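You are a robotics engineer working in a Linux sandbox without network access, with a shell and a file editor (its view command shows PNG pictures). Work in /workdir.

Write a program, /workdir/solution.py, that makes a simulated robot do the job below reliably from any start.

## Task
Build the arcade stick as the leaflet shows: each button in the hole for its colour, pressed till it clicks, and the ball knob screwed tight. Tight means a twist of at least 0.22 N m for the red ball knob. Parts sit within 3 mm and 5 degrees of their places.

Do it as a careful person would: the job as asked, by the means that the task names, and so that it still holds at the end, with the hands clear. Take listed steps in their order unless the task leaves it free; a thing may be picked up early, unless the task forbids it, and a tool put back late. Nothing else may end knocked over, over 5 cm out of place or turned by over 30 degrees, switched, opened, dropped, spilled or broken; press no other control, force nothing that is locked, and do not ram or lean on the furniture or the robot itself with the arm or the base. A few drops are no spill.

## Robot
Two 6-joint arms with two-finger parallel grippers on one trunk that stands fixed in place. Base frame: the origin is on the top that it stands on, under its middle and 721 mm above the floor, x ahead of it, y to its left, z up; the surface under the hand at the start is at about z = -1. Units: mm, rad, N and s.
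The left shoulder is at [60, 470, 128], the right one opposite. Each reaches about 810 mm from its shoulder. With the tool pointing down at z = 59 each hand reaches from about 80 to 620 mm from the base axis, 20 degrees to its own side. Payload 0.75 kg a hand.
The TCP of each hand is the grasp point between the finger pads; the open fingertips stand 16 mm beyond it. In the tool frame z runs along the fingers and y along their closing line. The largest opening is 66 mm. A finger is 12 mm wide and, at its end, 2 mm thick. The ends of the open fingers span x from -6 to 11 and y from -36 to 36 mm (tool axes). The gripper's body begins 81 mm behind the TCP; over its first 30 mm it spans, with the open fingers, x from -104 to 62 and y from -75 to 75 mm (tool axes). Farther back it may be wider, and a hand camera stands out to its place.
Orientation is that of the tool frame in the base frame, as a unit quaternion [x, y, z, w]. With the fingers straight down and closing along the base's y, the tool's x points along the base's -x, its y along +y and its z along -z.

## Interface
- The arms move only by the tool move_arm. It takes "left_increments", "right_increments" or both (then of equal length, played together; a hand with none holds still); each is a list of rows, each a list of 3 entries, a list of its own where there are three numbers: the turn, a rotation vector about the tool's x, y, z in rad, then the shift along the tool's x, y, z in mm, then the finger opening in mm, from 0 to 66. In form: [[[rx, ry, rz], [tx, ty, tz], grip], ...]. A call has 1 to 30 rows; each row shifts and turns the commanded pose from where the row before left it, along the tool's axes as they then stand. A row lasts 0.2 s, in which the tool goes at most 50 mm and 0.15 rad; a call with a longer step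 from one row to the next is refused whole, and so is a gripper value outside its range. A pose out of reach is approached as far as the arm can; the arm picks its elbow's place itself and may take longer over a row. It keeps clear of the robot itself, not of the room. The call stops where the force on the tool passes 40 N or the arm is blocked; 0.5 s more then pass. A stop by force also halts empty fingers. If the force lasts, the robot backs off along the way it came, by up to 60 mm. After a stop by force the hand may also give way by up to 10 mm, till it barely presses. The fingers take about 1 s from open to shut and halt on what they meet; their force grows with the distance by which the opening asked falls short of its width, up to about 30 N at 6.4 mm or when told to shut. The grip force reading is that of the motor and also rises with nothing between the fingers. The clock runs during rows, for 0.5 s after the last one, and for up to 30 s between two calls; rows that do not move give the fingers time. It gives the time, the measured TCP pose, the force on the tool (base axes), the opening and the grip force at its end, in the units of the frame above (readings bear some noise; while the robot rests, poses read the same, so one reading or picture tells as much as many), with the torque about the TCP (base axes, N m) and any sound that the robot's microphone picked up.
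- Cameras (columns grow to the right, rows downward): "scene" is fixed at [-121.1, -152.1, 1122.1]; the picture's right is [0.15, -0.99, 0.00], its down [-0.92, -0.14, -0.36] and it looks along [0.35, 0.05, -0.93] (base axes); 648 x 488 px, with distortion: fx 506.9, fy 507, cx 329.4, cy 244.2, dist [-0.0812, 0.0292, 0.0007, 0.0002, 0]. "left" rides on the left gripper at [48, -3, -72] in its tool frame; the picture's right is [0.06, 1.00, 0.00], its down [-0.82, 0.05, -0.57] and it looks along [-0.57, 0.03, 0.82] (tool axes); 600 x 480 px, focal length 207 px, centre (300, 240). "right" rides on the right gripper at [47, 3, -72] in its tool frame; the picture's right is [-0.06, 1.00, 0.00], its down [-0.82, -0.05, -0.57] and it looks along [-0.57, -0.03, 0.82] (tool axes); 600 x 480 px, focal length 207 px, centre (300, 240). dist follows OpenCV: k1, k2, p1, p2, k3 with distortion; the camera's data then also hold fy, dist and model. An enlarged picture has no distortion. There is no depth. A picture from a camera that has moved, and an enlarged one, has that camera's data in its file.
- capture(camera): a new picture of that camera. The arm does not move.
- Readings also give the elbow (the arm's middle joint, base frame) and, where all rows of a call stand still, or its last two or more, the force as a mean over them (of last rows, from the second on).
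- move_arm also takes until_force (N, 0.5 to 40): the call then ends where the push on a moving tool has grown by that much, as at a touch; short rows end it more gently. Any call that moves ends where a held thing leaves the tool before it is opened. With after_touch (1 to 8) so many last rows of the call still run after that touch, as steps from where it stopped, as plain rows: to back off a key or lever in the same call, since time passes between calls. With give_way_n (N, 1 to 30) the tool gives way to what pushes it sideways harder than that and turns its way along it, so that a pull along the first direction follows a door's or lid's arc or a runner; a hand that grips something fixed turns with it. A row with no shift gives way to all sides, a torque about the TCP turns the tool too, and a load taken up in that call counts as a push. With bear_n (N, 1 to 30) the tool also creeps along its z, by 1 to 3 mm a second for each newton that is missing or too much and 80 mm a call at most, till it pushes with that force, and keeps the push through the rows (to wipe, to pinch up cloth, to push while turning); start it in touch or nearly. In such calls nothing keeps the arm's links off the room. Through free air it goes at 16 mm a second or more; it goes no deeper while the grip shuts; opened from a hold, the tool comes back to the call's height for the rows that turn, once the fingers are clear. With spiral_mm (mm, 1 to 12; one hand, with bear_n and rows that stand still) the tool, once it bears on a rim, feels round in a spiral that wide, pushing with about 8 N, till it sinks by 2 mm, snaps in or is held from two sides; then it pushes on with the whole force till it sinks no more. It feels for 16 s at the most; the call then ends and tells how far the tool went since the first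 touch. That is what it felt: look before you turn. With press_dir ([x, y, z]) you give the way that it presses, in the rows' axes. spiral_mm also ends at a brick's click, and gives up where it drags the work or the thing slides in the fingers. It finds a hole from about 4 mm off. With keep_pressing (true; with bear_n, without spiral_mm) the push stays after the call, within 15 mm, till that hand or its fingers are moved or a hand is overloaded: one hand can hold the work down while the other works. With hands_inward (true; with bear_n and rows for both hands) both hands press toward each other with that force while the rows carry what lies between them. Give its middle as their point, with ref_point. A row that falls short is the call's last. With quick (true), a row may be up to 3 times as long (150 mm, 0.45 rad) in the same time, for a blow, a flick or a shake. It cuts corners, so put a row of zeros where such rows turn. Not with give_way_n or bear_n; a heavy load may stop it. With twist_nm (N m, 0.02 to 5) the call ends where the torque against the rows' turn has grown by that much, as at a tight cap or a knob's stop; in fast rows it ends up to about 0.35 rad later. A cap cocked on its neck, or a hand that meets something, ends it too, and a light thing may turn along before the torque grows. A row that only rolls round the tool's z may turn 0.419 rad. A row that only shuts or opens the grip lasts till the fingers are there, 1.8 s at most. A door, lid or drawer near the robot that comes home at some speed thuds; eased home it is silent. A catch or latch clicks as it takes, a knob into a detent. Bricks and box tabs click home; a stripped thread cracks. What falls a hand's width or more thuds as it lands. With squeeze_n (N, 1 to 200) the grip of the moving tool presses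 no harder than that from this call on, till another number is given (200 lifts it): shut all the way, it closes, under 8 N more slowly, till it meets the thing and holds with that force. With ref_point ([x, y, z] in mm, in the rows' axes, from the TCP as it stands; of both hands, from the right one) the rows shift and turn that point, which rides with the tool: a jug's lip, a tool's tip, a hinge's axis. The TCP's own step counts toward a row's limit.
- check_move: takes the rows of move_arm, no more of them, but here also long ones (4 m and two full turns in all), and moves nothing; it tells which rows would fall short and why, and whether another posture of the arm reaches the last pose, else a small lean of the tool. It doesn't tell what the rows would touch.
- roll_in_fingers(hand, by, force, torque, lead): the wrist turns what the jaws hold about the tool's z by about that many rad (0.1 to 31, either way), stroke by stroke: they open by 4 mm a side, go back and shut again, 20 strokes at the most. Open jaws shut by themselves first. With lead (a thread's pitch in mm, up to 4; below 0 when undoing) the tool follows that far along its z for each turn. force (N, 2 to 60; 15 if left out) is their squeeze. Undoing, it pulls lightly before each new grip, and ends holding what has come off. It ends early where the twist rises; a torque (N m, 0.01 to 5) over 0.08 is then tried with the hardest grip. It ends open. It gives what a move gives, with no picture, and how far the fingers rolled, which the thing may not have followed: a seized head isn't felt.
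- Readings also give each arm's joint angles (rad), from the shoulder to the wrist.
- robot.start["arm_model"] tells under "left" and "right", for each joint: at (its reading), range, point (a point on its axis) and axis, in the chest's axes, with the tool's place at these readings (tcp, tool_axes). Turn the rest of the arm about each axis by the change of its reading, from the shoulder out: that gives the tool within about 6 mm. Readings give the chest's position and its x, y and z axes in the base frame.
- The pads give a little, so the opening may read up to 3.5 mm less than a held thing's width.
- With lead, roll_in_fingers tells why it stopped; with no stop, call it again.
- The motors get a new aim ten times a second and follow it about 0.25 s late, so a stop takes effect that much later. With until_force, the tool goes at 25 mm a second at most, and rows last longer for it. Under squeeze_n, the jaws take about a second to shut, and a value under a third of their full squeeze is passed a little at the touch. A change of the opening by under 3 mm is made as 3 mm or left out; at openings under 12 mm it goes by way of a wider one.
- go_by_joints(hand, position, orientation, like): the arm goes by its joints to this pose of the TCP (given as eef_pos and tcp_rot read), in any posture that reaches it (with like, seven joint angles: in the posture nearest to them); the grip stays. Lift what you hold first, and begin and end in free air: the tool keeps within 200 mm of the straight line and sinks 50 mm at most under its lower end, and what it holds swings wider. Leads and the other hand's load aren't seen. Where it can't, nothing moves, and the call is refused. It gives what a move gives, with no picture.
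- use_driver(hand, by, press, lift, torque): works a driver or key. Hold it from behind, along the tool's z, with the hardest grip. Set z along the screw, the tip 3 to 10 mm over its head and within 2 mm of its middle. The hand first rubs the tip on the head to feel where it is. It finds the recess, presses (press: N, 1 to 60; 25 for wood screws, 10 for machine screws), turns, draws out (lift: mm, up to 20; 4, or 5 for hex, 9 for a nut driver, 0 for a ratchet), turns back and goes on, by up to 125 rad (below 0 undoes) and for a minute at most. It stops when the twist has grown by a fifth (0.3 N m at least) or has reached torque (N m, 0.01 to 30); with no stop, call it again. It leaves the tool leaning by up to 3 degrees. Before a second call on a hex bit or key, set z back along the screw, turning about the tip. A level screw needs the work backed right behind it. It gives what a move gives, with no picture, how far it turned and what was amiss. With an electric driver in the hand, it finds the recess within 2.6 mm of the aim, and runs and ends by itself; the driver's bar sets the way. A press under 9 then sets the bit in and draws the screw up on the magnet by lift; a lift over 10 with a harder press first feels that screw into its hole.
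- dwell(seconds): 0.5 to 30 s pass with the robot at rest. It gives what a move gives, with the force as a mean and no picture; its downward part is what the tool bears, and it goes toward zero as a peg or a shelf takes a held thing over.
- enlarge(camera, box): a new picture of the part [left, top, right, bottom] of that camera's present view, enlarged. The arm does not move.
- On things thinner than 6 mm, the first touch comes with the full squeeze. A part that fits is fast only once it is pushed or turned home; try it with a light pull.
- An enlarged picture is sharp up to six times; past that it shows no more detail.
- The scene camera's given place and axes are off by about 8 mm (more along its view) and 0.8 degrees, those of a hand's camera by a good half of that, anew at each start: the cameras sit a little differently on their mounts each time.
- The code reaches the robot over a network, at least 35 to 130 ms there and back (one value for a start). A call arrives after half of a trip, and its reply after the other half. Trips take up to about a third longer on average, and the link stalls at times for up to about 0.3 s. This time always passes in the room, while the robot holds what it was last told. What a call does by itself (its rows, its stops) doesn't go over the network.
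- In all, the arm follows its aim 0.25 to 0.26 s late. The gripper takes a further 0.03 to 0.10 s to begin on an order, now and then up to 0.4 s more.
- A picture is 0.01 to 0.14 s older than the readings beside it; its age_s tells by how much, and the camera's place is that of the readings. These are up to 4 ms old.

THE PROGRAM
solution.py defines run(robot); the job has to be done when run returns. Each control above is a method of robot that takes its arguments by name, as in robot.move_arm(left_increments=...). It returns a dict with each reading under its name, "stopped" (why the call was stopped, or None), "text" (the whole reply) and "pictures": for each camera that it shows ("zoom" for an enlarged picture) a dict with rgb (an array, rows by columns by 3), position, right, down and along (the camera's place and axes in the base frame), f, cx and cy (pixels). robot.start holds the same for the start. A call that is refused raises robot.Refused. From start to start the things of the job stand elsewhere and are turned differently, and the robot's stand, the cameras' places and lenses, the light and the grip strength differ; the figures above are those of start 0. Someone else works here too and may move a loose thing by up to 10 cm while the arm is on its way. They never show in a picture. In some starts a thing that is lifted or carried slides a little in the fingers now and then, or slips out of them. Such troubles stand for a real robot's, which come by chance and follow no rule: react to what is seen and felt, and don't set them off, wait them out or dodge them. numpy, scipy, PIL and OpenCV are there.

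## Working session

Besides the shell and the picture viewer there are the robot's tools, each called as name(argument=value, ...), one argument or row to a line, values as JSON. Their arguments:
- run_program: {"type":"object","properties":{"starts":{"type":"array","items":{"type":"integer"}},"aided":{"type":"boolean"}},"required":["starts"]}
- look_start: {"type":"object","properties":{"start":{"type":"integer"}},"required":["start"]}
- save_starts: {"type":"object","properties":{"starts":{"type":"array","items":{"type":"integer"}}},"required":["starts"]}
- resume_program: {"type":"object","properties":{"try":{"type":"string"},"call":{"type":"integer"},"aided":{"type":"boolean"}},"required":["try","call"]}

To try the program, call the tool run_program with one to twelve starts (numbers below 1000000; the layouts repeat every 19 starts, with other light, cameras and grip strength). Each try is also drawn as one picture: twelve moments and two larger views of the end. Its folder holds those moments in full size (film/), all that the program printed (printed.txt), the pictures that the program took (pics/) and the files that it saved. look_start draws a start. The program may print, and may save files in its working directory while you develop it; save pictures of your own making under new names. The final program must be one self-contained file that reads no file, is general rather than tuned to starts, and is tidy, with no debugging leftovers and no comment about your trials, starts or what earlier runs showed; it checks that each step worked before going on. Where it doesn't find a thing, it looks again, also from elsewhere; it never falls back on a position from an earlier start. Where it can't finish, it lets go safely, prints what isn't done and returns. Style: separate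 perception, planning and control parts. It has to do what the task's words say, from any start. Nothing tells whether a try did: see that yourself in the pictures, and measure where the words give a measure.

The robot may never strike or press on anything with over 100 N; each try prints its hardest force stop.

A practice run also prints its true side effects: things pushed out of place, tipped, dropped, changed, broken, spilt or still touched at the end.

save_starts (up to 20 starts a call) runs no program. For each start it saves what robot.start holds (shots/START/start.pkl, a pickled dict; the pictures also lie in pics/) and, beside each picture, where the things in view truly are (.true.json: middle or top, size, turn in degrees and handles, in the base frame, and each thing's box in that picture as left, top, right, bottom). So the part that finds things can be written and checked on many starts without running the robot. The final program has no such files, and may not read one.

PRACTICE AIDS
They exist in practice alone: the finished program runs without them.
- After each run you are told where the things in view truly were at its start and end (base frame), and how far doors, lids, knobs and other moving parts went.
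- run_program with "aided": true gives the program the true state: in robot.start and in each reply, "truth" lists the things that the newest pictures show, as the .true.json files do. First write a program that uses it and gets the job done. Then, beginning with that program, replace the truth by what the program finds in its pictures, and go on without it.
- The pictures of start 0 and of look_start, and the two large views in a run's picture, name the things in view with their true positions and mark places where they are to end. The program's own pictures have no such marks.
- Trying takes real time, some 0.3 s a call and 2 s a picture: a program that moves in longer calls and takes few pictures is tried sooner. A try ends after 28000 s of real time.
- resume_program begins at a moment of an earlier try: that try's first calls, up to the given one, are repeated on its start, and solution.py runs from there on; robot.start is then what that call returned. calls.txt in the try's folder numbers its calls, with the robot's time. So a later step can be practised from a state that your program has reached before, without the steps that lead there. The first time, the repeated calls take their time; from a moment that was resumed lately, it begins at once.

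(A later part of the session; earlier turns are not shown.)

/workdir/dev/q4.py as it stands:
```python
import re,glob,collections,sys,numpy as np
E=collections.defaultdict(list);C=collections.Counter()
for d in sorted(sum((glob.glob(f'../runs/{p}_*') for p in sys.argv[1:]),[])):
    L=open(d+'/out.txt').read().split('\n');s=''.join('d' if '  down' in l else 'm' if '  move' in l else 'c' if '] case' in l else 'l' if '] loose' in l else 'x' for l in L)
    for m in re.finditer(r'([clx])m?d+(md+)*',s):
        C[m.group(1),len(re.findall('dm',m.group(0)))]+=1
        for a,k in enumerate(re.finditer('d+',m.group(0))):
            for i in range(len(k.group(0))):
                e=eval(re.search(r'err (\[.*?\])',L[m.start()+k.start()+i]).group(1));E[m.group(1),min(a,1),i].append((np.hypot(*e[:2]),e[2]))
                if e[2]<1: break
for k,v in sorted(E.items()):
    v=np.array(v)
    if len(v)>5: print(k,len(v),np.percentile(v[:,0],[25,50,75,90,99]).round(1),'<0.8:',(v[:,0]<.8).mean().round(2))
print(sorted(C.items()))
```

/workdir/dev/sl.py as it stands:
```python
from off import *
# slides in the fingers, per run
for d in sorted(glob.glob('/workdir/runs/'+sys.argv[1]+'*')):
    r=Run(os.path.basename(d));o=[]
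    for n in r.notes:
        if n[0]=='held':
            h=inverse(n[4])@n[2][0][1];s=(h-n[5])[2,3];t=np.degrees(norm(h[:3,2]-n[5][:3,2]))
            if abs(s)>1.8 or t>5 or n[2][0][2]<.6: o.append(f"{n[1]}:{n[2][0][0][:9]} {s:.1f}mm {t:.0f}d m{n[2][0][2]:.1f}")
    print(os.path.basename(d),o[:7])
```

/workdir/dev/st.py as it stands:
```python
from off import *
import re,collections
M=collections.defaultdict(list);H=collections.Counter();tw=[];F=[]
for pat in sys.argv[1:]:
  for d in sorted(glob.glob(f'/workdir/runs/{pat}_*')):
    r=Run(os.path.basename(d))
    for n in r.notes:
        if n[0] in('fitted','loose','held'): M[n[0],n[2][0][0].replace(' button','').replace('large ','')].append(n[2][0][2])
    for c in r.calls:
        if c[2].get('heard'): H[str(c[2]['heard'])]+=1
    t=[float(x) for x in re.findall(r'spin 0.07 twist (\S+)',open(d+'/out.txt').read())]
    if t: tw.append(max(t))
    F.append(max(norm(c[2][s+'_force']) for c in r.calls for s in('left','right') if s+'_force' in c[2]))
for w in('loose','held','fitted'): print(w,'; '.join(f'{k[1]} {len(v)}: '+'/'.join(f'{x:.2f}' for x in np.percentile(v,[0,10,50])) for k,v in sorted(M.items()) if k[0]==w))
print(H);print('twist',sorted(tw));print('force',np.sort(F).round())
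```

run_program(
  starts=[112,113,114,115,116,117,118,119,124,122,128,100],
  aided=true,
)

```text
start 112: the program ran to its end; ended at 1054 s after 731 calls; force stops 0; side effects: none; picture: runs/036_start112/film.png
truly, at the start (base frame, mm): arcade stick case middle [268.0, 23.0, 43.0], turned -72.0 degrees; wrist rest middle [306.0, 296.0, 15.0], turned -78.0 degrees; dust washer middle [248.0, 237.0, 15.0], turned -78.0 degrees; shaft sleeve middle [238.0, 286.0, 21.0], turned -78.0 degrees; small white button middle [162.0, 243.0, 22.0], turned -78.0 degrees; small black button middle [144.0, 330.0, 22.0], turned -78.0 degrees; small black button middle [171.0, 199.0, 22.0], turned -78.0 degrees; small white button middle [153.0, 286.0, 22.0], turned -78.0 degrees; large red button middle [340.0, -374.0, 22.0], turned -78.0 degrees; large yellow button middle [245.0, -265.0, 22.0], turned -78.0 degrees; large blue button middle [395.0, -297.0, 22.0], turned -78.0 degrees; large green button middle [272.0, -389.0, 22.0], turned -78.0 degrees; large blue button middle [313.0, -250.0, 22.0], turned -78.0 degrees; large green button middle [382.0, -235.0, 22.0], turned -78.0 degrees; large red button middle [258.0, -327.0, 22.0], turned -78.0 degrees; large yellow button middle [327.0, -312.0, 22.0], turned -78.0 degrees
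truly, at the end (base frame, mm): arcade stick case middle [268.0, 23.0, 43.0], turned -72.0 degrees; wrist rest middle [306.0, 296.0, 15.0], turned -78.0 degrees; dust washer middle [248.0, 237.0, 15.0], turned -78.0 degrees; shaft sleeve middle [238.0, 286.0, 21.0], turned -78.0 degrees; small white button middle [330.0, 54.0, 41.0], turned 21.0 degrees; small black button middle [352.0, -16.0, 41.0], turned -69.0 degrees; small black button middle [341.0, 19.0, 41.0], turned -99.0 degrees; small white button middle [363.0, -51.0, 41.0], turned -104.0 degrees; large red button middle [271.0, -40.0, 41.0], turned -82.0 degrees; large yellow button middle [298.0, 9.0, 41.0], turned -52.0 degrees; large blue button middle [236.0, 30.0, 41.0], turned -144.0 degrees; large green button middle [259.0, -3.0, 41.0], turned -151.0 degrees; large blue button middle [309.0, -28.0, 41.0], turned -37.0 degrees; large green button middle [316.0, -66.0, 41.0], turned -45.0 degrees; large red button middle [275.0, 43.0, 41.0], turned -38.0 degrees; large yellow button middle [277.0, -79.0, 41.0], turned -86.0 degrees
wrist rest: it was not found
wrist rest: it was not found
wrist rest: it was not found
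wrist rest: it was not found
wrist rest: it was not found
wrist rest: it was not found
wrist rest: it was not found
wrist rest: it was not found
wrist rest: it was not found
wrist rest: it was not found
Stopped: gave up on the wrist rest.
Not done: wrist rest, dust washer, shaft sleeve, ball knob
calls 732 sim 1053.8 real 1224 cpu 198

start 113: the program ran to its end; ended at 895 s after 781 calls; force stops 0; side effects: none; picture: runs/036_start113/film.png
truly, at the start (base frame, mm): arcade stick case middle [213.0, -23.0, 40.0], turned -95.0 degrees; wrist rest middle [254.0, 273.0, 11.0], turned -77.0 degrees; dust washer middle [196.0, 210.0, 12.0], turned -77.0 degrees; shaft sleeve middle [184.0, 261.0, 17.0], turned -77.0 degrees; small white button middle [107.0, 214.0, 19.0], turned -77.0 degrees; small black button middle [86.0, 303.0, 19.0], turned -77.0 degrees; small black button middle [117.0, 170.0, 19.0], turned -77.0 degrees; small white button middle [96.0, 259.0, 19.0], turned -77.0 degrees; large red button middle [305.0, -392.0, 19.0], turned -77.0 degrees; large yellow button middle [207.0, -295.0, 19.0], turned -77.0 degrees; large blue button middle [363.0, -318.0, 19.0], turned -77.0 degrees; large green button middle [234.0, -409.0, 19.0], turned -77.0 degrees; large blue button middle [278.0, -278.0, 19.0], turned -77.0 degrees; large green button middle [349.0, -261.0, 19.0], turned -77.0 degrees; large red button middle [220.0, -352.0, 19.0], turned -77.0 degrees; large yellow button middle [291.0, -335.0, 19.0], turned -77.0 degrees
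truly, at the end (base frame, mm): arcade stick case middle [294.0, -47.0, 40.0], turned -94.0 degrees; wrist rest middle [219.0, -85.0, 49.0], turned -94.0 degrees; dust washer middle [300.0, 40.0, 43.0], turned -22.0 degrees; shaft sleeve middle [300.0, 40.0, 59.0], turned -61.0 degrees; small white button middle [365.0, -41.0, 38.0], turned -58.0 degrees; small black button middle [360.0, -117.0, 38.0], turned -86.0 degrees; small black button middle [362.0, -79.0, 38.0], turned -106.0 degrees; small white button middle [357.0, -155.0, 38.0], turned -88.0 degrees; large red button middle [272.0, -109.0, 38.0], turned -16.0 degrees; large yellow button middle [317.0, -72.0, 38.0], turned -59.0 degrees; large blue button middle [266.0, -28.0, 38.0], turned -149.0 degrees; large green button middle [275.0, -69.0, 38.0], turned 15.0 degrees; large blue button middle [314.0, -112.0, 38.0], turned -61.0 degrees; large green button middle [306.0, -151.0, 38.0], turned -69.0 degrees; large red button middle [308.0, -31.0, 38.0], turned -123.0 degrees; large yellow button middle [264.0, -148.0, 38.0], turned -109.0 degrees
The arcade stick is built.
calls 782 sim 895.3 real 1158 cpu 40

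start 114: the program ran to its end; ended at 1061 s after 861 calls; force stops 0; side effects: none; picture: runs/036_start114/film.png
truly, at the start (base frame, mm): arcade stick case middle [302.0, 5.0, 43.0], turned -71.0 degrees; wrist rest middle [321.0, 312.0, 14.0], turned -79.0 degrees; dust washer middle [260.0, 252.0, 15.0], turned -79.0 degrees; shaft sleeve middle [250.0, 304.0, 21.0], turned -79.0 degrees; small white button middle [172.0, 260.0, 22.0], turned -79.0 degrees; small black button middle [154.0, 350.0, 22.0], turned -79.0 degrees; small black button middle [180.0, 216.0, 22.0], turned -79.0 degrees; small white button middle [163.0, 305.0, 22.0], turned -79.0 degrees; large red button middle [344.0, -356.0, 22.0], turned -79.0 degrees; large yellow button middle [250.0, -251.0, 22.0], turned -79.0 degrees; large blue button middle [404.0, -283.0, 22.0], turned -79.0 degrees; large green button middle [273.0, -370.0, 22.0], turned -79.0 degrees; large blue button middle [321.0, -237.0, 22.0], turned -79.0 degrees; large green button middle [392.0, -223.0, 22.0], turned -79.0 degrees; large red button middle [261.0, -310.0, 22.0], turned -79.0 degrees; large yellow button middle [333.0, -296.0, 22.0], turned -79.0 degrees
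truly, at the end (base frame, mm): arcade stick case middle [302.0, 5.0, 43.0], turned -71.0 degrees; wrist rest middle [247.0, -58.0, 52.0], turned -71.0 degrees; dust washer middle [274.0, 88.0, 46.0], turned -73.0 degrees; shaft sleeve middle [274.0, 88.0, 62.0], turned -73.0 degrees; small white button middle [365.0, 39.0, 41.0], turned -26.0 degrees; small black button middle [389.0, -33.0, 41.0], turned -88.0 degrees; small black button middle [377.0, 3.0, 41.0], turned -38.0 degrees; small white button middle [401.0, -69.0, 41.0], turned -64.0 degrees; large red button middle [306.0, -59.0, 41.0], turned 0.0 degrees; large yellow button middle [333.0, -8.0, 41.0], turned -50.0 degrees; large blue button middle [269.0, 12.0, 41.0], turned -129.0 degrees; large green button middle [293.0, -22.0, 41.0], turned 7.0 degrees; large blue button middle [345.0, -46.0, 41.0], turned -43.0 degrees; large green button middle [353.0, -85.0, 41.0], turned -43.0 degrees; large red button middle [309.0, 26.0, 41.0], turned -113.0 degrees; large yellow button middle [314.0, -99.0, 41.0], turned -84.0 degrees
small white button: it is not where it was seen
The arcade stick is built.
calls 862 sim 1061.0 real 1368 cpu 43

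start 115: the program ran to its end; ended at 1001 s after 841 calls; force stops 0; side effects: none; picture: runs/036_start115/film.png
truly, at the start (base frame, mm): arcade stick case middle [258.0, -9.0, 39.0], turned -100.0 degrees; wrist rest middle [308.0, 283.0, 11.0], turned -80.0 degrees; dust washer middle [247.0, 225.0, 12.0], turned -80.0 degrees; shaft sleeve middle [238.0, 276.0, 17.0], turned -80.0 degrees; small white button middle [160.0, 234.0, 19.0], turned -80.0 degrees; small black button middle [144.0, 323.0, 19.0], turned -80.0 degrees; small black button middle [168.0, 190.0, 19.0], turned -80.0 degrees; small white button middle [152.0, 279.0, 19.0], turned -80.0 degrees; large red button middle [309.0, -379.0, 19.0], turned -83.0 degrees; large yellow button middle [223.0, -266.0, 19.0], turned -83.0 degrees; large blue button middle [373.0, -309.0, 19.0], turned -83.0 degrees; large green button middle [238.0, -388.0, 19.0], turned -83.0 degrees; large blue button middle [294.0, -257.0, 19.0], turned -83.0 degrees; large green button middle [366.0, -248.0, 19.0], turned -83.0 degrees; large red button middle [230.0, -327.0, 19.0], turned -83.0 degrees; large yellow button middle [302.0, -318.0, 19.0], turned -83.0 degrees
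truly, at the end (base frame, mm): arcade stick case middle [258.0, -8.0, 39.0], turned -100.0 degrees; wrist rest middle [180.0, -37.0, 48.0], turned -100.0 degrees; dust washer middle [273.0, 77.0, 42.0], turned -98.0 degrees; shaft sleeve middle [273.0, 77.0, 58.0], turned -65.0 degrees; small white button middle [328.0, -9.0, 38.0], turned -14.0 degrees; small black button middle [315.0, -83.0, 38.0], turned -123.0 degrees; small black button middle [321.0, -46.0, 38.0], turned -123.0 degrees; small white button middle [308.0, -120.0, 38.0], turned -132.0 degrees; large yellow button middle [278.0, -34.0, 38.0], turned -84.0 degrees; large blue button middle [233.0, 14.0, 38.0], turned 4.0 degrees; large green button middle [237.0, -27.0, 38.0], turned 3.0 degrees; large blue button middle [271.0, -73.0, 38.0], turned -73.0 degrees; large red button middle [274.0, 6.0, 38.0], turned -76.0 degrees; large yellow button middle [218.0, -104.0, 38.0], turned -117.0 degrees; red ball knob middle [273.0, 77.0, 88.0], turned -39.0 degrees; button board middle [316.0, -316.0, -1.0], turned -83.0 degrees
small black button: it is not where it was seen
The arcade stick is built.
calls 842 sim 1001.1 real 1298 cpu 48

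start 116: the program ran to its end; ended at 934 s after 811 calls; force stops 0; side effects: none; picture: runs/036_start116/film.png
truly, at the start (base frame, mm): arcade stick case middle [262.0, -1.0, 38.0], turned -53.0 degrees; wrist rest middle [289.0, 299.0, 9.0], turned -79.0 degrees; dust washer middle [228.0, 240.0, 10.0], turned -79.0 degrees; shaft sleeve middle [219.0, 290.0, 16.0], turned -79.0 degrees; small white button middle [141.0, 248.0, 18.0], turned -79.0 degrees; small black button middle [125.0, 337.0, 18.0], turned -79.0 degrees; small black button middle [149.0, 204.0, 18.0], turned -79.0 degrees; small white button middle [133.0, 292.0, 18.0], turned -79.0 degrees; large red button middle [309.0, -365.0, 18.0], turned -80.0 degrees; large yellow button middle [214.0, -262.0, 18.0], turned -80.0 degrees; large blue button middle [371.0, -293.0, 18.0], turned -80.0 degrees; large green button middle [236.0, -378.0, 18.0], turned -80.0 degrees; large blue button middle [287.0, -249.0, 18.0], turned -80.0 degrees; large green button middle [360.0, -235.0, 18.0], turned -80.0 degrees; large red button middle [225.0, -320.0, 18.0], turned -80.0 degrees; large yellow button middle [298.0, -307.0, 18.0], turned -80.0 degrees
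truly, at the end (base frame, mm): arcade stick case middle [262.0, -1.0, 38.0], turned -53.0 degrees; wrist rest middle [231.0, -77.0, 47.0], turned -53.0 degrees; dust washer middle [210.0, 68.0, 41.0], turned -55.0 degrees; shaft sleeve middle [210.0, 67.0, 57.0], turned -83.0 degrees; small white button middle [310.0, 50.0, 36.0], turned -66.0 degrees; small black button middle [356.0, -9.0, 36.0], turned -41.0 degrees; small black button middle [333.0, 21.0, 36.0], turned -87.0 degrees; small white button middle [379.0, -39.0, 36.0], turned -81.0 degrees; large red button middle [286.0, -60.0, 36.0], turned -155.0 degrees; large yellow button middle [295.0, -4.0, 36.0], turned -30.0 degrees; large blue button middle [230.0, -4.0, 36.0], turned -127.0 degrees; large green button middle [262.0, -29.0, 36.0], turned -130.0 degrees; large blue button middle [319.0, -35.0, 36.0], turned -24.0 degrees; large green button middle [338.0, -70.0, 36.0], turned -21.0 degrees; large red button middle [262.0, 21.0, 36.0], turned -23.0 degrees; large yellow button middle [306.0, -95.0, 36.0], turned -77.0 degrees
The arcade stick is built.
calls 812 sim 934.4 real 1214 cpu 33

start 117: the program ran to its end; ended at 986 s after 788 calls; force stops 0; side effects: none; picture: runs/036_start117/film.png
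truly, at the start (base frame, mm): arcade stick case middle [285.0, -60.0, 43.0], turned -82.0 degrees; wrist rest middle [327.0, 250.0, 12.0], turned -86.0 degrees; dust washer middle [256.0, 195.0, 13.0], turned -86.0 degrees; shaft sleeve middle [252.0, 250.0, 19.0], turned -86.0 degrees; small white button middle [164.0, 214.0, 21.0], turned -86.0 degrees; small black button middle [157.0, 310.0, 21.0], turned -86.0 degrees; small black button middle [167.0, 167.0, 21.0], turned -86.0 degrees; small white button middle [161.0, 262.0, 21.0], turned -86.0 degrees; large red button middle [358.0, -408.0, 21.0], turned -79.0 degrees; large yellow button middle [255.0, -301.0, 21.0], turned -79.0 degrees; large blue button middle [426.0, -331.0, 21.0], turned -79.0 degrees; large green button middle [278.0, -423.0, 21.0], turned -79.0 degrees; large blue button middle [335.0, -286.0, 21.0], turned -79.0 degrees; large green button middle [414.0, -271.0, 21.0], turned -79.0 degrees; large red button middle [267.0, -362.0, 21.0], turned -79.0 degrees; large yellow button middle [346.0, -347.0, 21.0], turned -79.0 degrees
truly, at the end (base frame, mm): arcade stick case middle [284.0, -59.0, 43.0], turned -82.0 degrees; wrist rest middle [215.0, -113.0, 52.0], turned -82.0 degrees; dust washer middle [272.0, 33.0, 46.0], turned -97.0 degrees; shaft sleeve middle [272.0, 33.0, 63.0], turned -82.0 degrees; small white button middle [356.0, -37.0, 41.0], turned -110.0 degrees; small black button middle [367.0, -116.0, 41.0], turned -60.0 degrees; small black button middle [361.0, -77.0, 41.0], turned -107.0 degrees; small white button middle [372.0, -156.0, 41.0], turned -93.0 degrees; large red button middle [275.0, -126.0, 41.0], turned -4.0 degrees; large yellow button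 middle [313.0, -79.0, 41.0], turned -63.0 degrees; large blue button middle [252.0, -45.0, 41.0], turned -143.0 degrees; large green button middle [270.0, -85.0, 41.0], turned -152.0 degrees; large blue button middle [319.0, -121.0, 41.0], turned -19.0 degrees; large green button middle [319.0, -163.0, 41.0], turned -18.0 degrees; large red button middle [296.0, -39.0, 41.0], turned -125.0 degrees; large yellow button middle [275.0, -169.0, 41.0], turned -92.0 degrees
The arcade stick is built.
calls 789 sim 985.7 real 1253 cpu 40

start 118: the program ran to its end; ended at 960 s after 804 calls; force stops 0; side effects: none; picture: runs/036_start118/film.png
truly, at the start (base frame, mm): arcade stick case middle [342.0, -26.0, 40.0], turned -76.0 degrees; wrist rest middle [393.0, 309.0, 8.0], turned -82.0 degrees; dust washer middle [321.0, 247.0, 9.0], turned -82.0 degrees; shaft sleeve middle [314.0, 304.0, 15.0], turned -82.0 degrees; small white button middle [224.0, 261.0, 17.0], turned -82.0 degrees; small black button middle [211.0, 362.0, 17.0], turned -82.0 degrees; small black button middle [230.0, 211.0, 17.0], turned -82.0 degrees; small white button middle [217.0, 311.0, 17.0], turned -82.0 degrees; large red button middle [380.0, -391.0, 16.0], turned -81.0 degrees; large yellow button middle [291.0, -282.0, 16.0], turned -81.0 degrees; large blue button middle [441.0, -320.0, 16.0], turned -81.0 degrees; large green button middle [310.0, -402.0, 16.0], turned -81.0 degrees; large blue button middle [361.0, -271.0, 16.0], turned -81.0 degrees; large green button middle [431.0, -259.0, 16.0], turned -81.0 degrees; large red button middle [300.0, -342.0, 16.0], turned -81.0 degrees; large yellow button middle [370.0, -331.0, 16.0], turned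 -81.0 degrees
truly, at the end (base frame, mm): arcade stick case middle [342.0, -26.0, 40.0], turned -76.0 degrees; wrist rest middle [275.0, -91.0, 50.0], turned -76.0 degrees; dust washer middle [319.0, 68.0, 43.0], turned -92.0 degrees; shaft sleeve middle [319.0, 68.0, 61.0], turned -68.0 degrees; small white button middle [415.0, 4.0, 38.0], turned -104.0 degrees; small black button middle [434.0, -78.0, 38.0], turned -92.0 degrees; small black button middle [424.0, -37.0, 38.0], turned -58.0 degrees; small white button middle [444.0, -118.0, 38.0], turned -29.0 degrees; large red button middle [340.0, -98.0, 38.0], turned -3.0 degrees; large yellow button middle [374.0, -44.0, 38.0], turned -75.0 degrees; large blue button middle [307.0, -15.0, 38.0], turned -133.0 degrees; large green button middle [329.0, -55.0, 38.0], turned -179.0 degrees; large blue button middle [385.0, -87.0, 38.0], turned -54.0 degrees; large green button middle [389.0, -132.0, 38.0], turned -13.0 degrees; large red button middle [352.0, -4.0, 38.0], turned -120.0 degrees; large yellow button middle [344.0, -143.0, 38.0], turned -97.0 degrees
The arcade stick is built.
calls 805 sim 959.9 real 1229 cpu 38

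start 119: the program ran to its end; ended at 981 s after 853 calls; force stops 0; side effects: none; picture: runs/036_start119/film.png
truly, at the start (base frame, mm): arcade stick case middle [309.0, -46.0, 39.0], turned -62.0 degrees; wrist rest middle [343.0, 284.0, 9.0], turned -82.0 degrees; dust washer middle [275.0, 224.0, 10.0], turned -82.0 degrees; shaft sleeve middle [268.0, 280.0, 16.0], turned -82.0 degrees; small white button middle [181.0, 239.0, 17.0], turned -82.0 degrees; small black button middle [169.0, 335.0, 17.0], turned -82.0 degrees; small black button middle [188.0, 191.0, 17.0], turned -82.0 degrees; small white button middle [175.0, 287.0, 17.0], turned -82.0 degrees; large red button middle [394.0, -395.0, 17.0], turned -76.0 degrees; large yellow button middle [291.0, -295.0, 17.0], turned -76.0 degrees; large blue button middle [452.0, -318.0, 17.0], turned -76.0 degrees; large green button middle [321.0, -414.0, 17.0], turned -76.0 degrees; large blue button middle [364.0, -277.0, 17.0], turned -76.0 degrees; large green button middle [437.0, -258.0, 17.0], turned -76.0 degrees; large red button middle [306.0, -354.0, 17.0], turned -76.0 degrees; large yellow button middle [379.0, -336.0, 17.0], turned -76.0 degrees
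truly, at the end (base frame, mm): arcade stick case middle [309.0, -46.0, 39.0], turned -62.0 degrees; wrist rest middle [262.0, -122.0, 49.0], turned -63.0 degrees; dust washer middle [266.0, 36.0, 43.0], turned -70.0 degrees; shaft sleeve middle [265.0, 37.0, 60.0], turned -71.0 degrees; small white button middle [370.0, -1.0, 38.0], turned -48.0 degrees; small black button middle [407.0, -72.0, 38.0], turned 132.0 degrees; small black button middle [388.0, -36.0, 38.0], turned -27.0 degrees; small white button middle [426.0, -108.0, 38.0], turned -89.0 degrees; large red button middle [324.0, -113.0, 38.0], turned -157.0 degrees; large yellow button middle [338.0, -154.0, 38.0], turned -84.0 degrees; large blue button middle [274.0, -44.0, 38.0], turned -123.0 degrees; large green button middle [304.0, -76.0, 38.0], turned -131.0 degrees; large blue button middle [363.0, -93.0, 38.0], turned -35.0 degrees; large green button middle [377.0, -133.0, 38.0], turned -29.0 degrees; large red button middle [313.0, -23.0, 38.0], turned -104.0 degrees; large yellow button middle [343.0, -55.0, 38.0], turned -24.0 degrees
The arcade stick is built.
calls 854 sim 980.6 real 1252 cpu 38

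start 124: the program ran to its end; ended at 974 s after 841 calls; force stops 0; side effects: none; picture: runs/036_start124/film.png
truly, at the start (base frame, mm): arcade stick case middle [338.0, 29.0, 42.0], turned -57.0 degrees; wrist rest middle [384.0, 337.0, 11.0], turned -81.0 degrees; dust washer middle [318.0, 275.0, 12.0], turned -81.0 degrees; shaft sleeve middle [309.0, 330.0, 19.0], turned -81.0 degrees; small white button middle [225.0, 286.0, 20.0], turned -81.0 degrees; small black button middle [210.0, 381.0, 20.0], turned -81.0 degrees; small black button middle [233.0, 239.0, 20.0], turned -81.0 degrees; small white button middle [217.0, 334.0, 20.0], turned -81.0 degrees; large red button middle [384.0, -336.0, 20.0], turned -81.0 degrees; large yellow button middle [295.0, -221.0, 20.0], turned -81.0 degrees; large blue button middle [442.0, -262.0, 20.0], turned -81.0 degrees; large green button middle [315.0, -347.0, 20.0], turned -81.0 degrees; large blue button middle [363.0, -210.0, 20.0], turned -81.0 degrees; large green button middle [432.0, -198.0, 20.0], turned -81.0 degrees; large red button middle [305.0, -284.0, 20.0], turned -81.0 degrees; large yellow button middle [374.0, -273.0, 20.0], turned -81.0 degrees
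truly, at the end (base frame, mm): arcade stick case middle [338.0, 29.0, 42.0], turned -57.0 degrees; wrist rest middle [299.0, -49.0, 51.0], turned -57.0 degrees; dust washer middle [289.0, 106.0, 45.0], turned -73.0 degrees; shaft sleeve middle [289.0, 106.0, 62.0], turned -73.0 degrees; small white button middle [394.0, 79.0, 40.0], turned -42.0 degrees; small black button middle [437.0, 12.0, 40.0], turned -121.0 degrees; small black button middle [416.0, 46.0, 40.0], turned -40.0 degrees; small white button middle [459.0, -22.0, 40.0], turned -81.0 degrees; large red button middle [359.0, -36.0, 40.0], turned -164.0 degrees; large yellow button middle [373.0, 23.0, 40.0], turned -170.0 degrees; large blue button middle [303.0, 28.0, 40.0], turned -133.0 degrees; large green button middle [336.0, -1.0, 40.0], turned -157.0 degrees; large blue button middle [396.0, -12.0, 40.0], turned -175.0 degrees; large green button middle [413.0, -51.0, 40.0], turned 174.0 degrees; large red button middle [340.0, 52.0, 40.0], turned -105.0 degrees; large yellow button middle [376.0, -74.0, 40.0], turned -81.0 degrees
The arcade stick is built.
calls 842 sim 973.8 real 1212 cpu 36

start 122: the program ran to its end; ended at 982 s after 826 calls; force stops 0; side effects: none; picture: runs/036_start122/film.png
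truly, at the start (base frame, mm): arcade stick case middle [330.0, -7.0, 35.0], turned -78.0 degrees; wrist rest middle [381.0, 260.0, 6.0], turned -86.0 degrees; dust washer middle [315.0, 208.0, 7.0], turned -86.0 degrees; shaft sleeve middle [311.0, 260.0, 13.0], turned -86.0 degrees; small white button middle [229.0, 226.0, 14.0], turned -86.0 degrees; small black button middle [222.0, 316.0, 14.0], turned -86.0 degrees; small black button middle [232.0, 182.0, 14.0], turned -86.0 degrees; small white button middle [226.0, 271.0, 14.0], turned -86.0 degrees; large red button middle [383.0, -403.0, 15.0], turned -79.0 degrees; large yellow button middle [292.0, -295.0, 15.0], turned -79.0 degrees; large blue button middle [440.0, -330.0, 15.0], turned -79.0 degrees; large green button middle [315.0, -415.0, 15.0], turned -79.0 degrees; large blue button middle [361.0, -283.0, 15.0], turned -79.0 degrees; large green button middle [429.0, -270.0, 15.0], turned -79.0 degrees; large red button middle [304.0, -355.0, 15.0], turned -79.0 degrees; large yellow button middle [372.0, -343.0, 15.0], turned -79.0 degrees
truly, at the end (base frame, mm): arcade stick case middle [329.0, -7.0, 35.0], turned -78.0 degrees; wrist rest middle [268.0, -63.0, 44.0], turned -78.0 degrees; dust washer middle [311.0, 78.0, 38.0], turned -91.0 degrees; shaft sleeve middle [311.0, 78.0, 54.0], turned -80.0 degrees; small white button middle [395.0, 19.0, 33.0], turned -62.0 degrees; small black button middle [410.0, -55.0, 33.0], turned -40.0 degrees; small black button middle [403.0, -18.0, 33.0], turned -73.0 degrees; small white button middle [418.0, -91.0, 33.0], turned -32.0 degrees; large red button middle [326.0, -71.0, 33.0], turned 2.0 degrees; large yellow button middle [358.0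, -24.0, 33.0], turned -40.0 degrees; large blue button middle [298.0, 4.0, 33.0], turned -154.0 degrees; large green button middle [318.0, -32.0, 33.0], turned -175.0 degrees; large blue button middle [366.0, -62.0, 33.0], turned -46.0 degrees; large green button middle [369.0, -102.0, 33.0], turned -46.0 degrees; large red button middle [339.0, 12.0, 33.0], turned -155.0 degrees; large yellow button middle [328.0, -110.0, 33.0], turned -90.0 degrees
small white button: it is not where it was seen
The arcade stick is built.
calls 827 sim 981.9 real 1310 cpu 41

start 128: the program ran to its end; ended at 1023 s after 876 calls; force stops 0; side effects: none; picture: runs/036_start128/film.png
truly, at the start (base frame, mm): arcade stick case middle [348.0, -17.0, 43.0], turned -80.0 degrees; wrist rest middle [375.0, 304.0, 11.0], turned -77.0 degrees; dust washer middle [309.0, 235.0, 12.0], turned -77.0 degrees; shaft sleeve middle [296.0, 292.0, 18.0], turned -77.0 degrees; small white button middle [211.0, 241.0, 20.0], turned -77.0 degrees; small black button middle [188.0, 340.0, 20.0], turned -77.0 degrees; small black button middle [222.0, 192.0, 20.0], turned -77.0 degrees; small white button middle [200.0, 290.0, 20.0], turned -77.0 degrees; large red button middle [388.0, -394.0, 20.0], turned -83.0 degrees; large yellow button middle [295.0, -283.0, 20.0], turned -83.0 degrees; large blue button middle [460.0, -325.0, 20.0], turned -83.0 degrees; large green button middle [309.0, -403.0, 20.0], turned -83.0 degrees; large blue button middle [374.0, -274.0, 20.0], turned -83.0 degrees; large green button middle [453.0, -265.0, 20.0], turned -83.0 degrees; large red button middle [302.0, -343.0, 20.0], turned -83.0 degrees; large yellow button middle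 [381.0, -334.0, 20.0], turned -83.0 degrees
truly, at the end (base frame, mm): arcade stick case middle [348.0, -17.0, 43.0], turned -80.0 degrees; wrist rest middle [277.0, -78.0, 53.0], turned -80.0 degrees; dust washer middle [331.0, 78.0, 46.0], turned -10.0 degrees; shaft sleeve middle [331.0, 78.0, 64.0], turned -75.0 degrees; small white button middle [422.0, 9.0, 41.0], turned -70.0 degrees; small black button middle [437.0, -74.0, 41.0], turned -86.0 degrees; small black button middle [430.0, -32.0, 41.0], turned -31.0 degrees; small white button middle [445.0, -115.0, 41.0], turned -77.0 degrees; large red button middle [341.0, -89.0, 41.0], turned 177.0 degrees; large yellow button middle [379.0, -37.0, 41.0], turned -17.0 degrees; large blue button middle [313.0, -4.0, 41.0], turned -140.0 degrees; large green button middle [333.0, -45.0, 41.0], turned -150.0 degrees; large blue button middle [387.0, -81.0, 41.0], turned -55.0 degrees; large green button middle [389.0, -126.0, 41.0], turned -52.0 degrees; large red button middle [359.0, 4.0, 41.0], turned -118.0 degrees; large yellow button middle [343.0, -134.0, 41.0], turned -95.0 degrees
The arcade stick is built.
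calls 877 sim 1023.4 real 1298 cpu 39

start 100: the program ran to its end; ended at 949 s after 819 calls; force stops 0; side effects: none; picture: runs/036_start100/film.png
truly, at the start (base frame, mm): arcade stick case middle [309.0, -46.0, 39.0], turned -62.0 degrees; wrist rest middle [343.0, 284.0, 9.0], turned -82.0 degrees; dust washer middle [275.0, 224.0, 10.0], turned -82.0 degrees; shaft sleeve middle [268.0, 280.0, 16.0], turned -82.0 degrees; small white button middle [181.0, 239.0, 17.0], turned -82.0 degrees; small black button middle [169.0, 335.0, 17.0], turned -82.0 degrees; small black button middle [188.0, 191.0, 17.0], turned -82.0 degrees; small white button middle [175.0, 287.0, 17.0], turned -82.0 degrees; large red button middle [394.0, -395.0, 17.0], turned -76.0 degrees; large yellow button middle [291.0, -295.0, 17.0], turned -76.0 degrees; large blue button middle [452.0, -318.0, 17.0], turned -76.0 degrees; large green button middle [321.0, -414.0, 17.0], turned -76.0 degrees; large blue button middle [364.0, -277.0, 17.0], turned -76.0 degrees; large green button middle [437.0, -258.0, 17.0], turned -76.0 degrees; large red button middle [306.0, -354.0, 17.0], turned -76.0 degrees; large yellow button middle [379.0, -336.0, 17.0], turned -76.0 degrees
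truly, at the end (base frame, mm): arcade stick case middle [309.0, -46.0, 39.0], turned -62.0 degrees; wrist rest middle [262.0, -122.0, 49.0], turned -62.0 degrees; dust washer middle [266.0, 37.0, 43.0], turned -70.0 degrees; shaft sleeve middle [266.0, 37.0, 60.0], turned -84.0 degrees; small white button middle [370.0, -1.0, 38.0], turned -78.0 degrees; small black button middle [407.0, -72.0, 38.0], turned 124.0 degrees; small black button middle [388.0, -36.0, 38.0], turned -76.0 degrees; small white button middle [426.0, -108.0, 38.0], turned -75.0 degrees; large red button middle [324.0, -113.0, 38.0], turned -156.0 degrees; large yellow button middle [343.0, -55.0, 38.0], turned -30.0 degrees; large blue button middle [274.0, -44.0, 38.0], turned -133.0 degrees; large green button middle [304.0, -76.0, 38.0], turned -141.0 degrees; large blue button middle [363.0, -93.0, 38.0], turned -176.0 degrees; large green button middle [377.0, -133.0, 38.0], turned -30.0 degrees; large red button middle [313.0, -23.0, 38.0], turned -102.0 degrees; large yellow button middle [338.0, -154.0, 38.0], turned -161.0 degrees
The arcade stick is built.
calls 820 sim 949.0 real 1186 cpu 38
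```

```bash
cd /workdir/dev && python3 st.py 036; grep -E 'SETBACK|STOPPED|inspected' ../runs/036_*/out.txt | cut -c9-190; python3 sl.py 036 | grep -v '\[\]'; python3 q4.py 036 | tail -1
```

```text
loose ball knob 11: 1.00/1.00/1.00; blue 24: 0.82/0.85/0.97; dust washer 11: 0.91/0.91/0.92; green 24: 0.78/0.88/0.97; red 24: 0.80/0.95/0.99; shaft sleeve 11: 0.89/0.98/1.00; small black 40: 0.00/0.82/0.90; small white 37: 0.00/0.92/1.00; wrist rest 11: 0.72/0.85/0.92; yellow 24: 0.80/0.99/1.00
held ball knob 33: 0.79/0.87/0.96; blue 48: 0.87/0.96/1.00; dust washer 22: 0.94/0.98/1.00; green 48: 0.79/0.94/0.98; red 48: 0.85/0.92/0.97; shaft sleeve 22: 0.54/0.93/1.00; small black 80: 0.79/0.89/0.95; small white 71: 0.38/0.76/0.93; wrist rest 22: 0.47/0.81/0.91; yellow 48: 0.77/0.84/0.95
fitted ball knob 119: 0.99/1.00/1.00; dust washer 11: 0.77/0.79/0.85; shaft sleeve 11: 1.00/1.00/1.00; wrist rest 11: 0.74/0.76/0.82
Counter({'snap': 144})
twist [0.41, 0.43, 0.43, 0.44, 0.46, 0.46, 0.49, 0.54, 0.58, 0.6, 0.63]
force [21. 23. 25. 26. 26. 26. 27. 29. 30. 30. 31. 31.]
036_start112/out.txt:[ 503  597.4] SETBACK it was not found
036_start112/out.txt:[ 528  648.3] SETBACK it was not found
036_start112/out.txt:[ 553  699.7] SETBACK it was not found
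036_start112/out.txt:[ 578  750.2] SETBACK it was not found
036_start112/out.txt:[ 603  800.5] SETBACK it was not found
036_start112/out.txt:[ 628  848.6] SETBACK it was not found
036_start112/out.txt:[ 653  897.5] SETBACK it was not found
036_start112/out.txt:[ 678  948.0] SETBACK it was not found
036_start112/out.txt:[ 703  997.6] SETBACK it was not found
036_start112/out.txt:[ 728 1047.3] SETBACK it was not found
036_start112/out.txt:[ 728 1047.3] SETBACK gave up on the wrist rest
036_start114/out.txt:[  55   80.8] SETBACK it is not where it was seen
036_start115/out.txt:[ 131  163.4] SETBACK it is not where it was seen
036_start122/out.txt:[ 192  232.2] SETBACK it is not where it was seen
036_start113 ['64:small whi 2.0mm 0d m0.4', '66:small whi 1.9mm 0d m0.8', '234:small whi -0.2mm 0d m0.4', '572:wrist res 2.7mm 0d m0.9', '629:shaft sle 9.5mm 17d m0.5']
036_start116 ['137:small bla 3.5mm 2d m0.9', '500:large red 1.9mm 0d m1.0']
036_start117 ['221:small whi 3.3mm 3d m0.6', '239:small whi 2.6mm 1d m0.6', '241:small whi -2.9mm 1d m1.0', '540:wrist res -1.5mm 0d m0.5']
036_start119 ['585:wrist res -2.2mm 1d m1.0']
036_start124 ['616:wrist res 3.7mm 0d m1.0']
[(('c', 0), 108), (('c', 1), 53), (('c', 2), 18), (('c', 3), 5), (('c', 4), 7), (('l', 0), 201), (('l', 1), 12), (('l', 2), 1), (('x', 0), 242), (('x', 1), 28), (('x', 2), 3), (('x', 3), 1), (('x', 4), 4)]
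```

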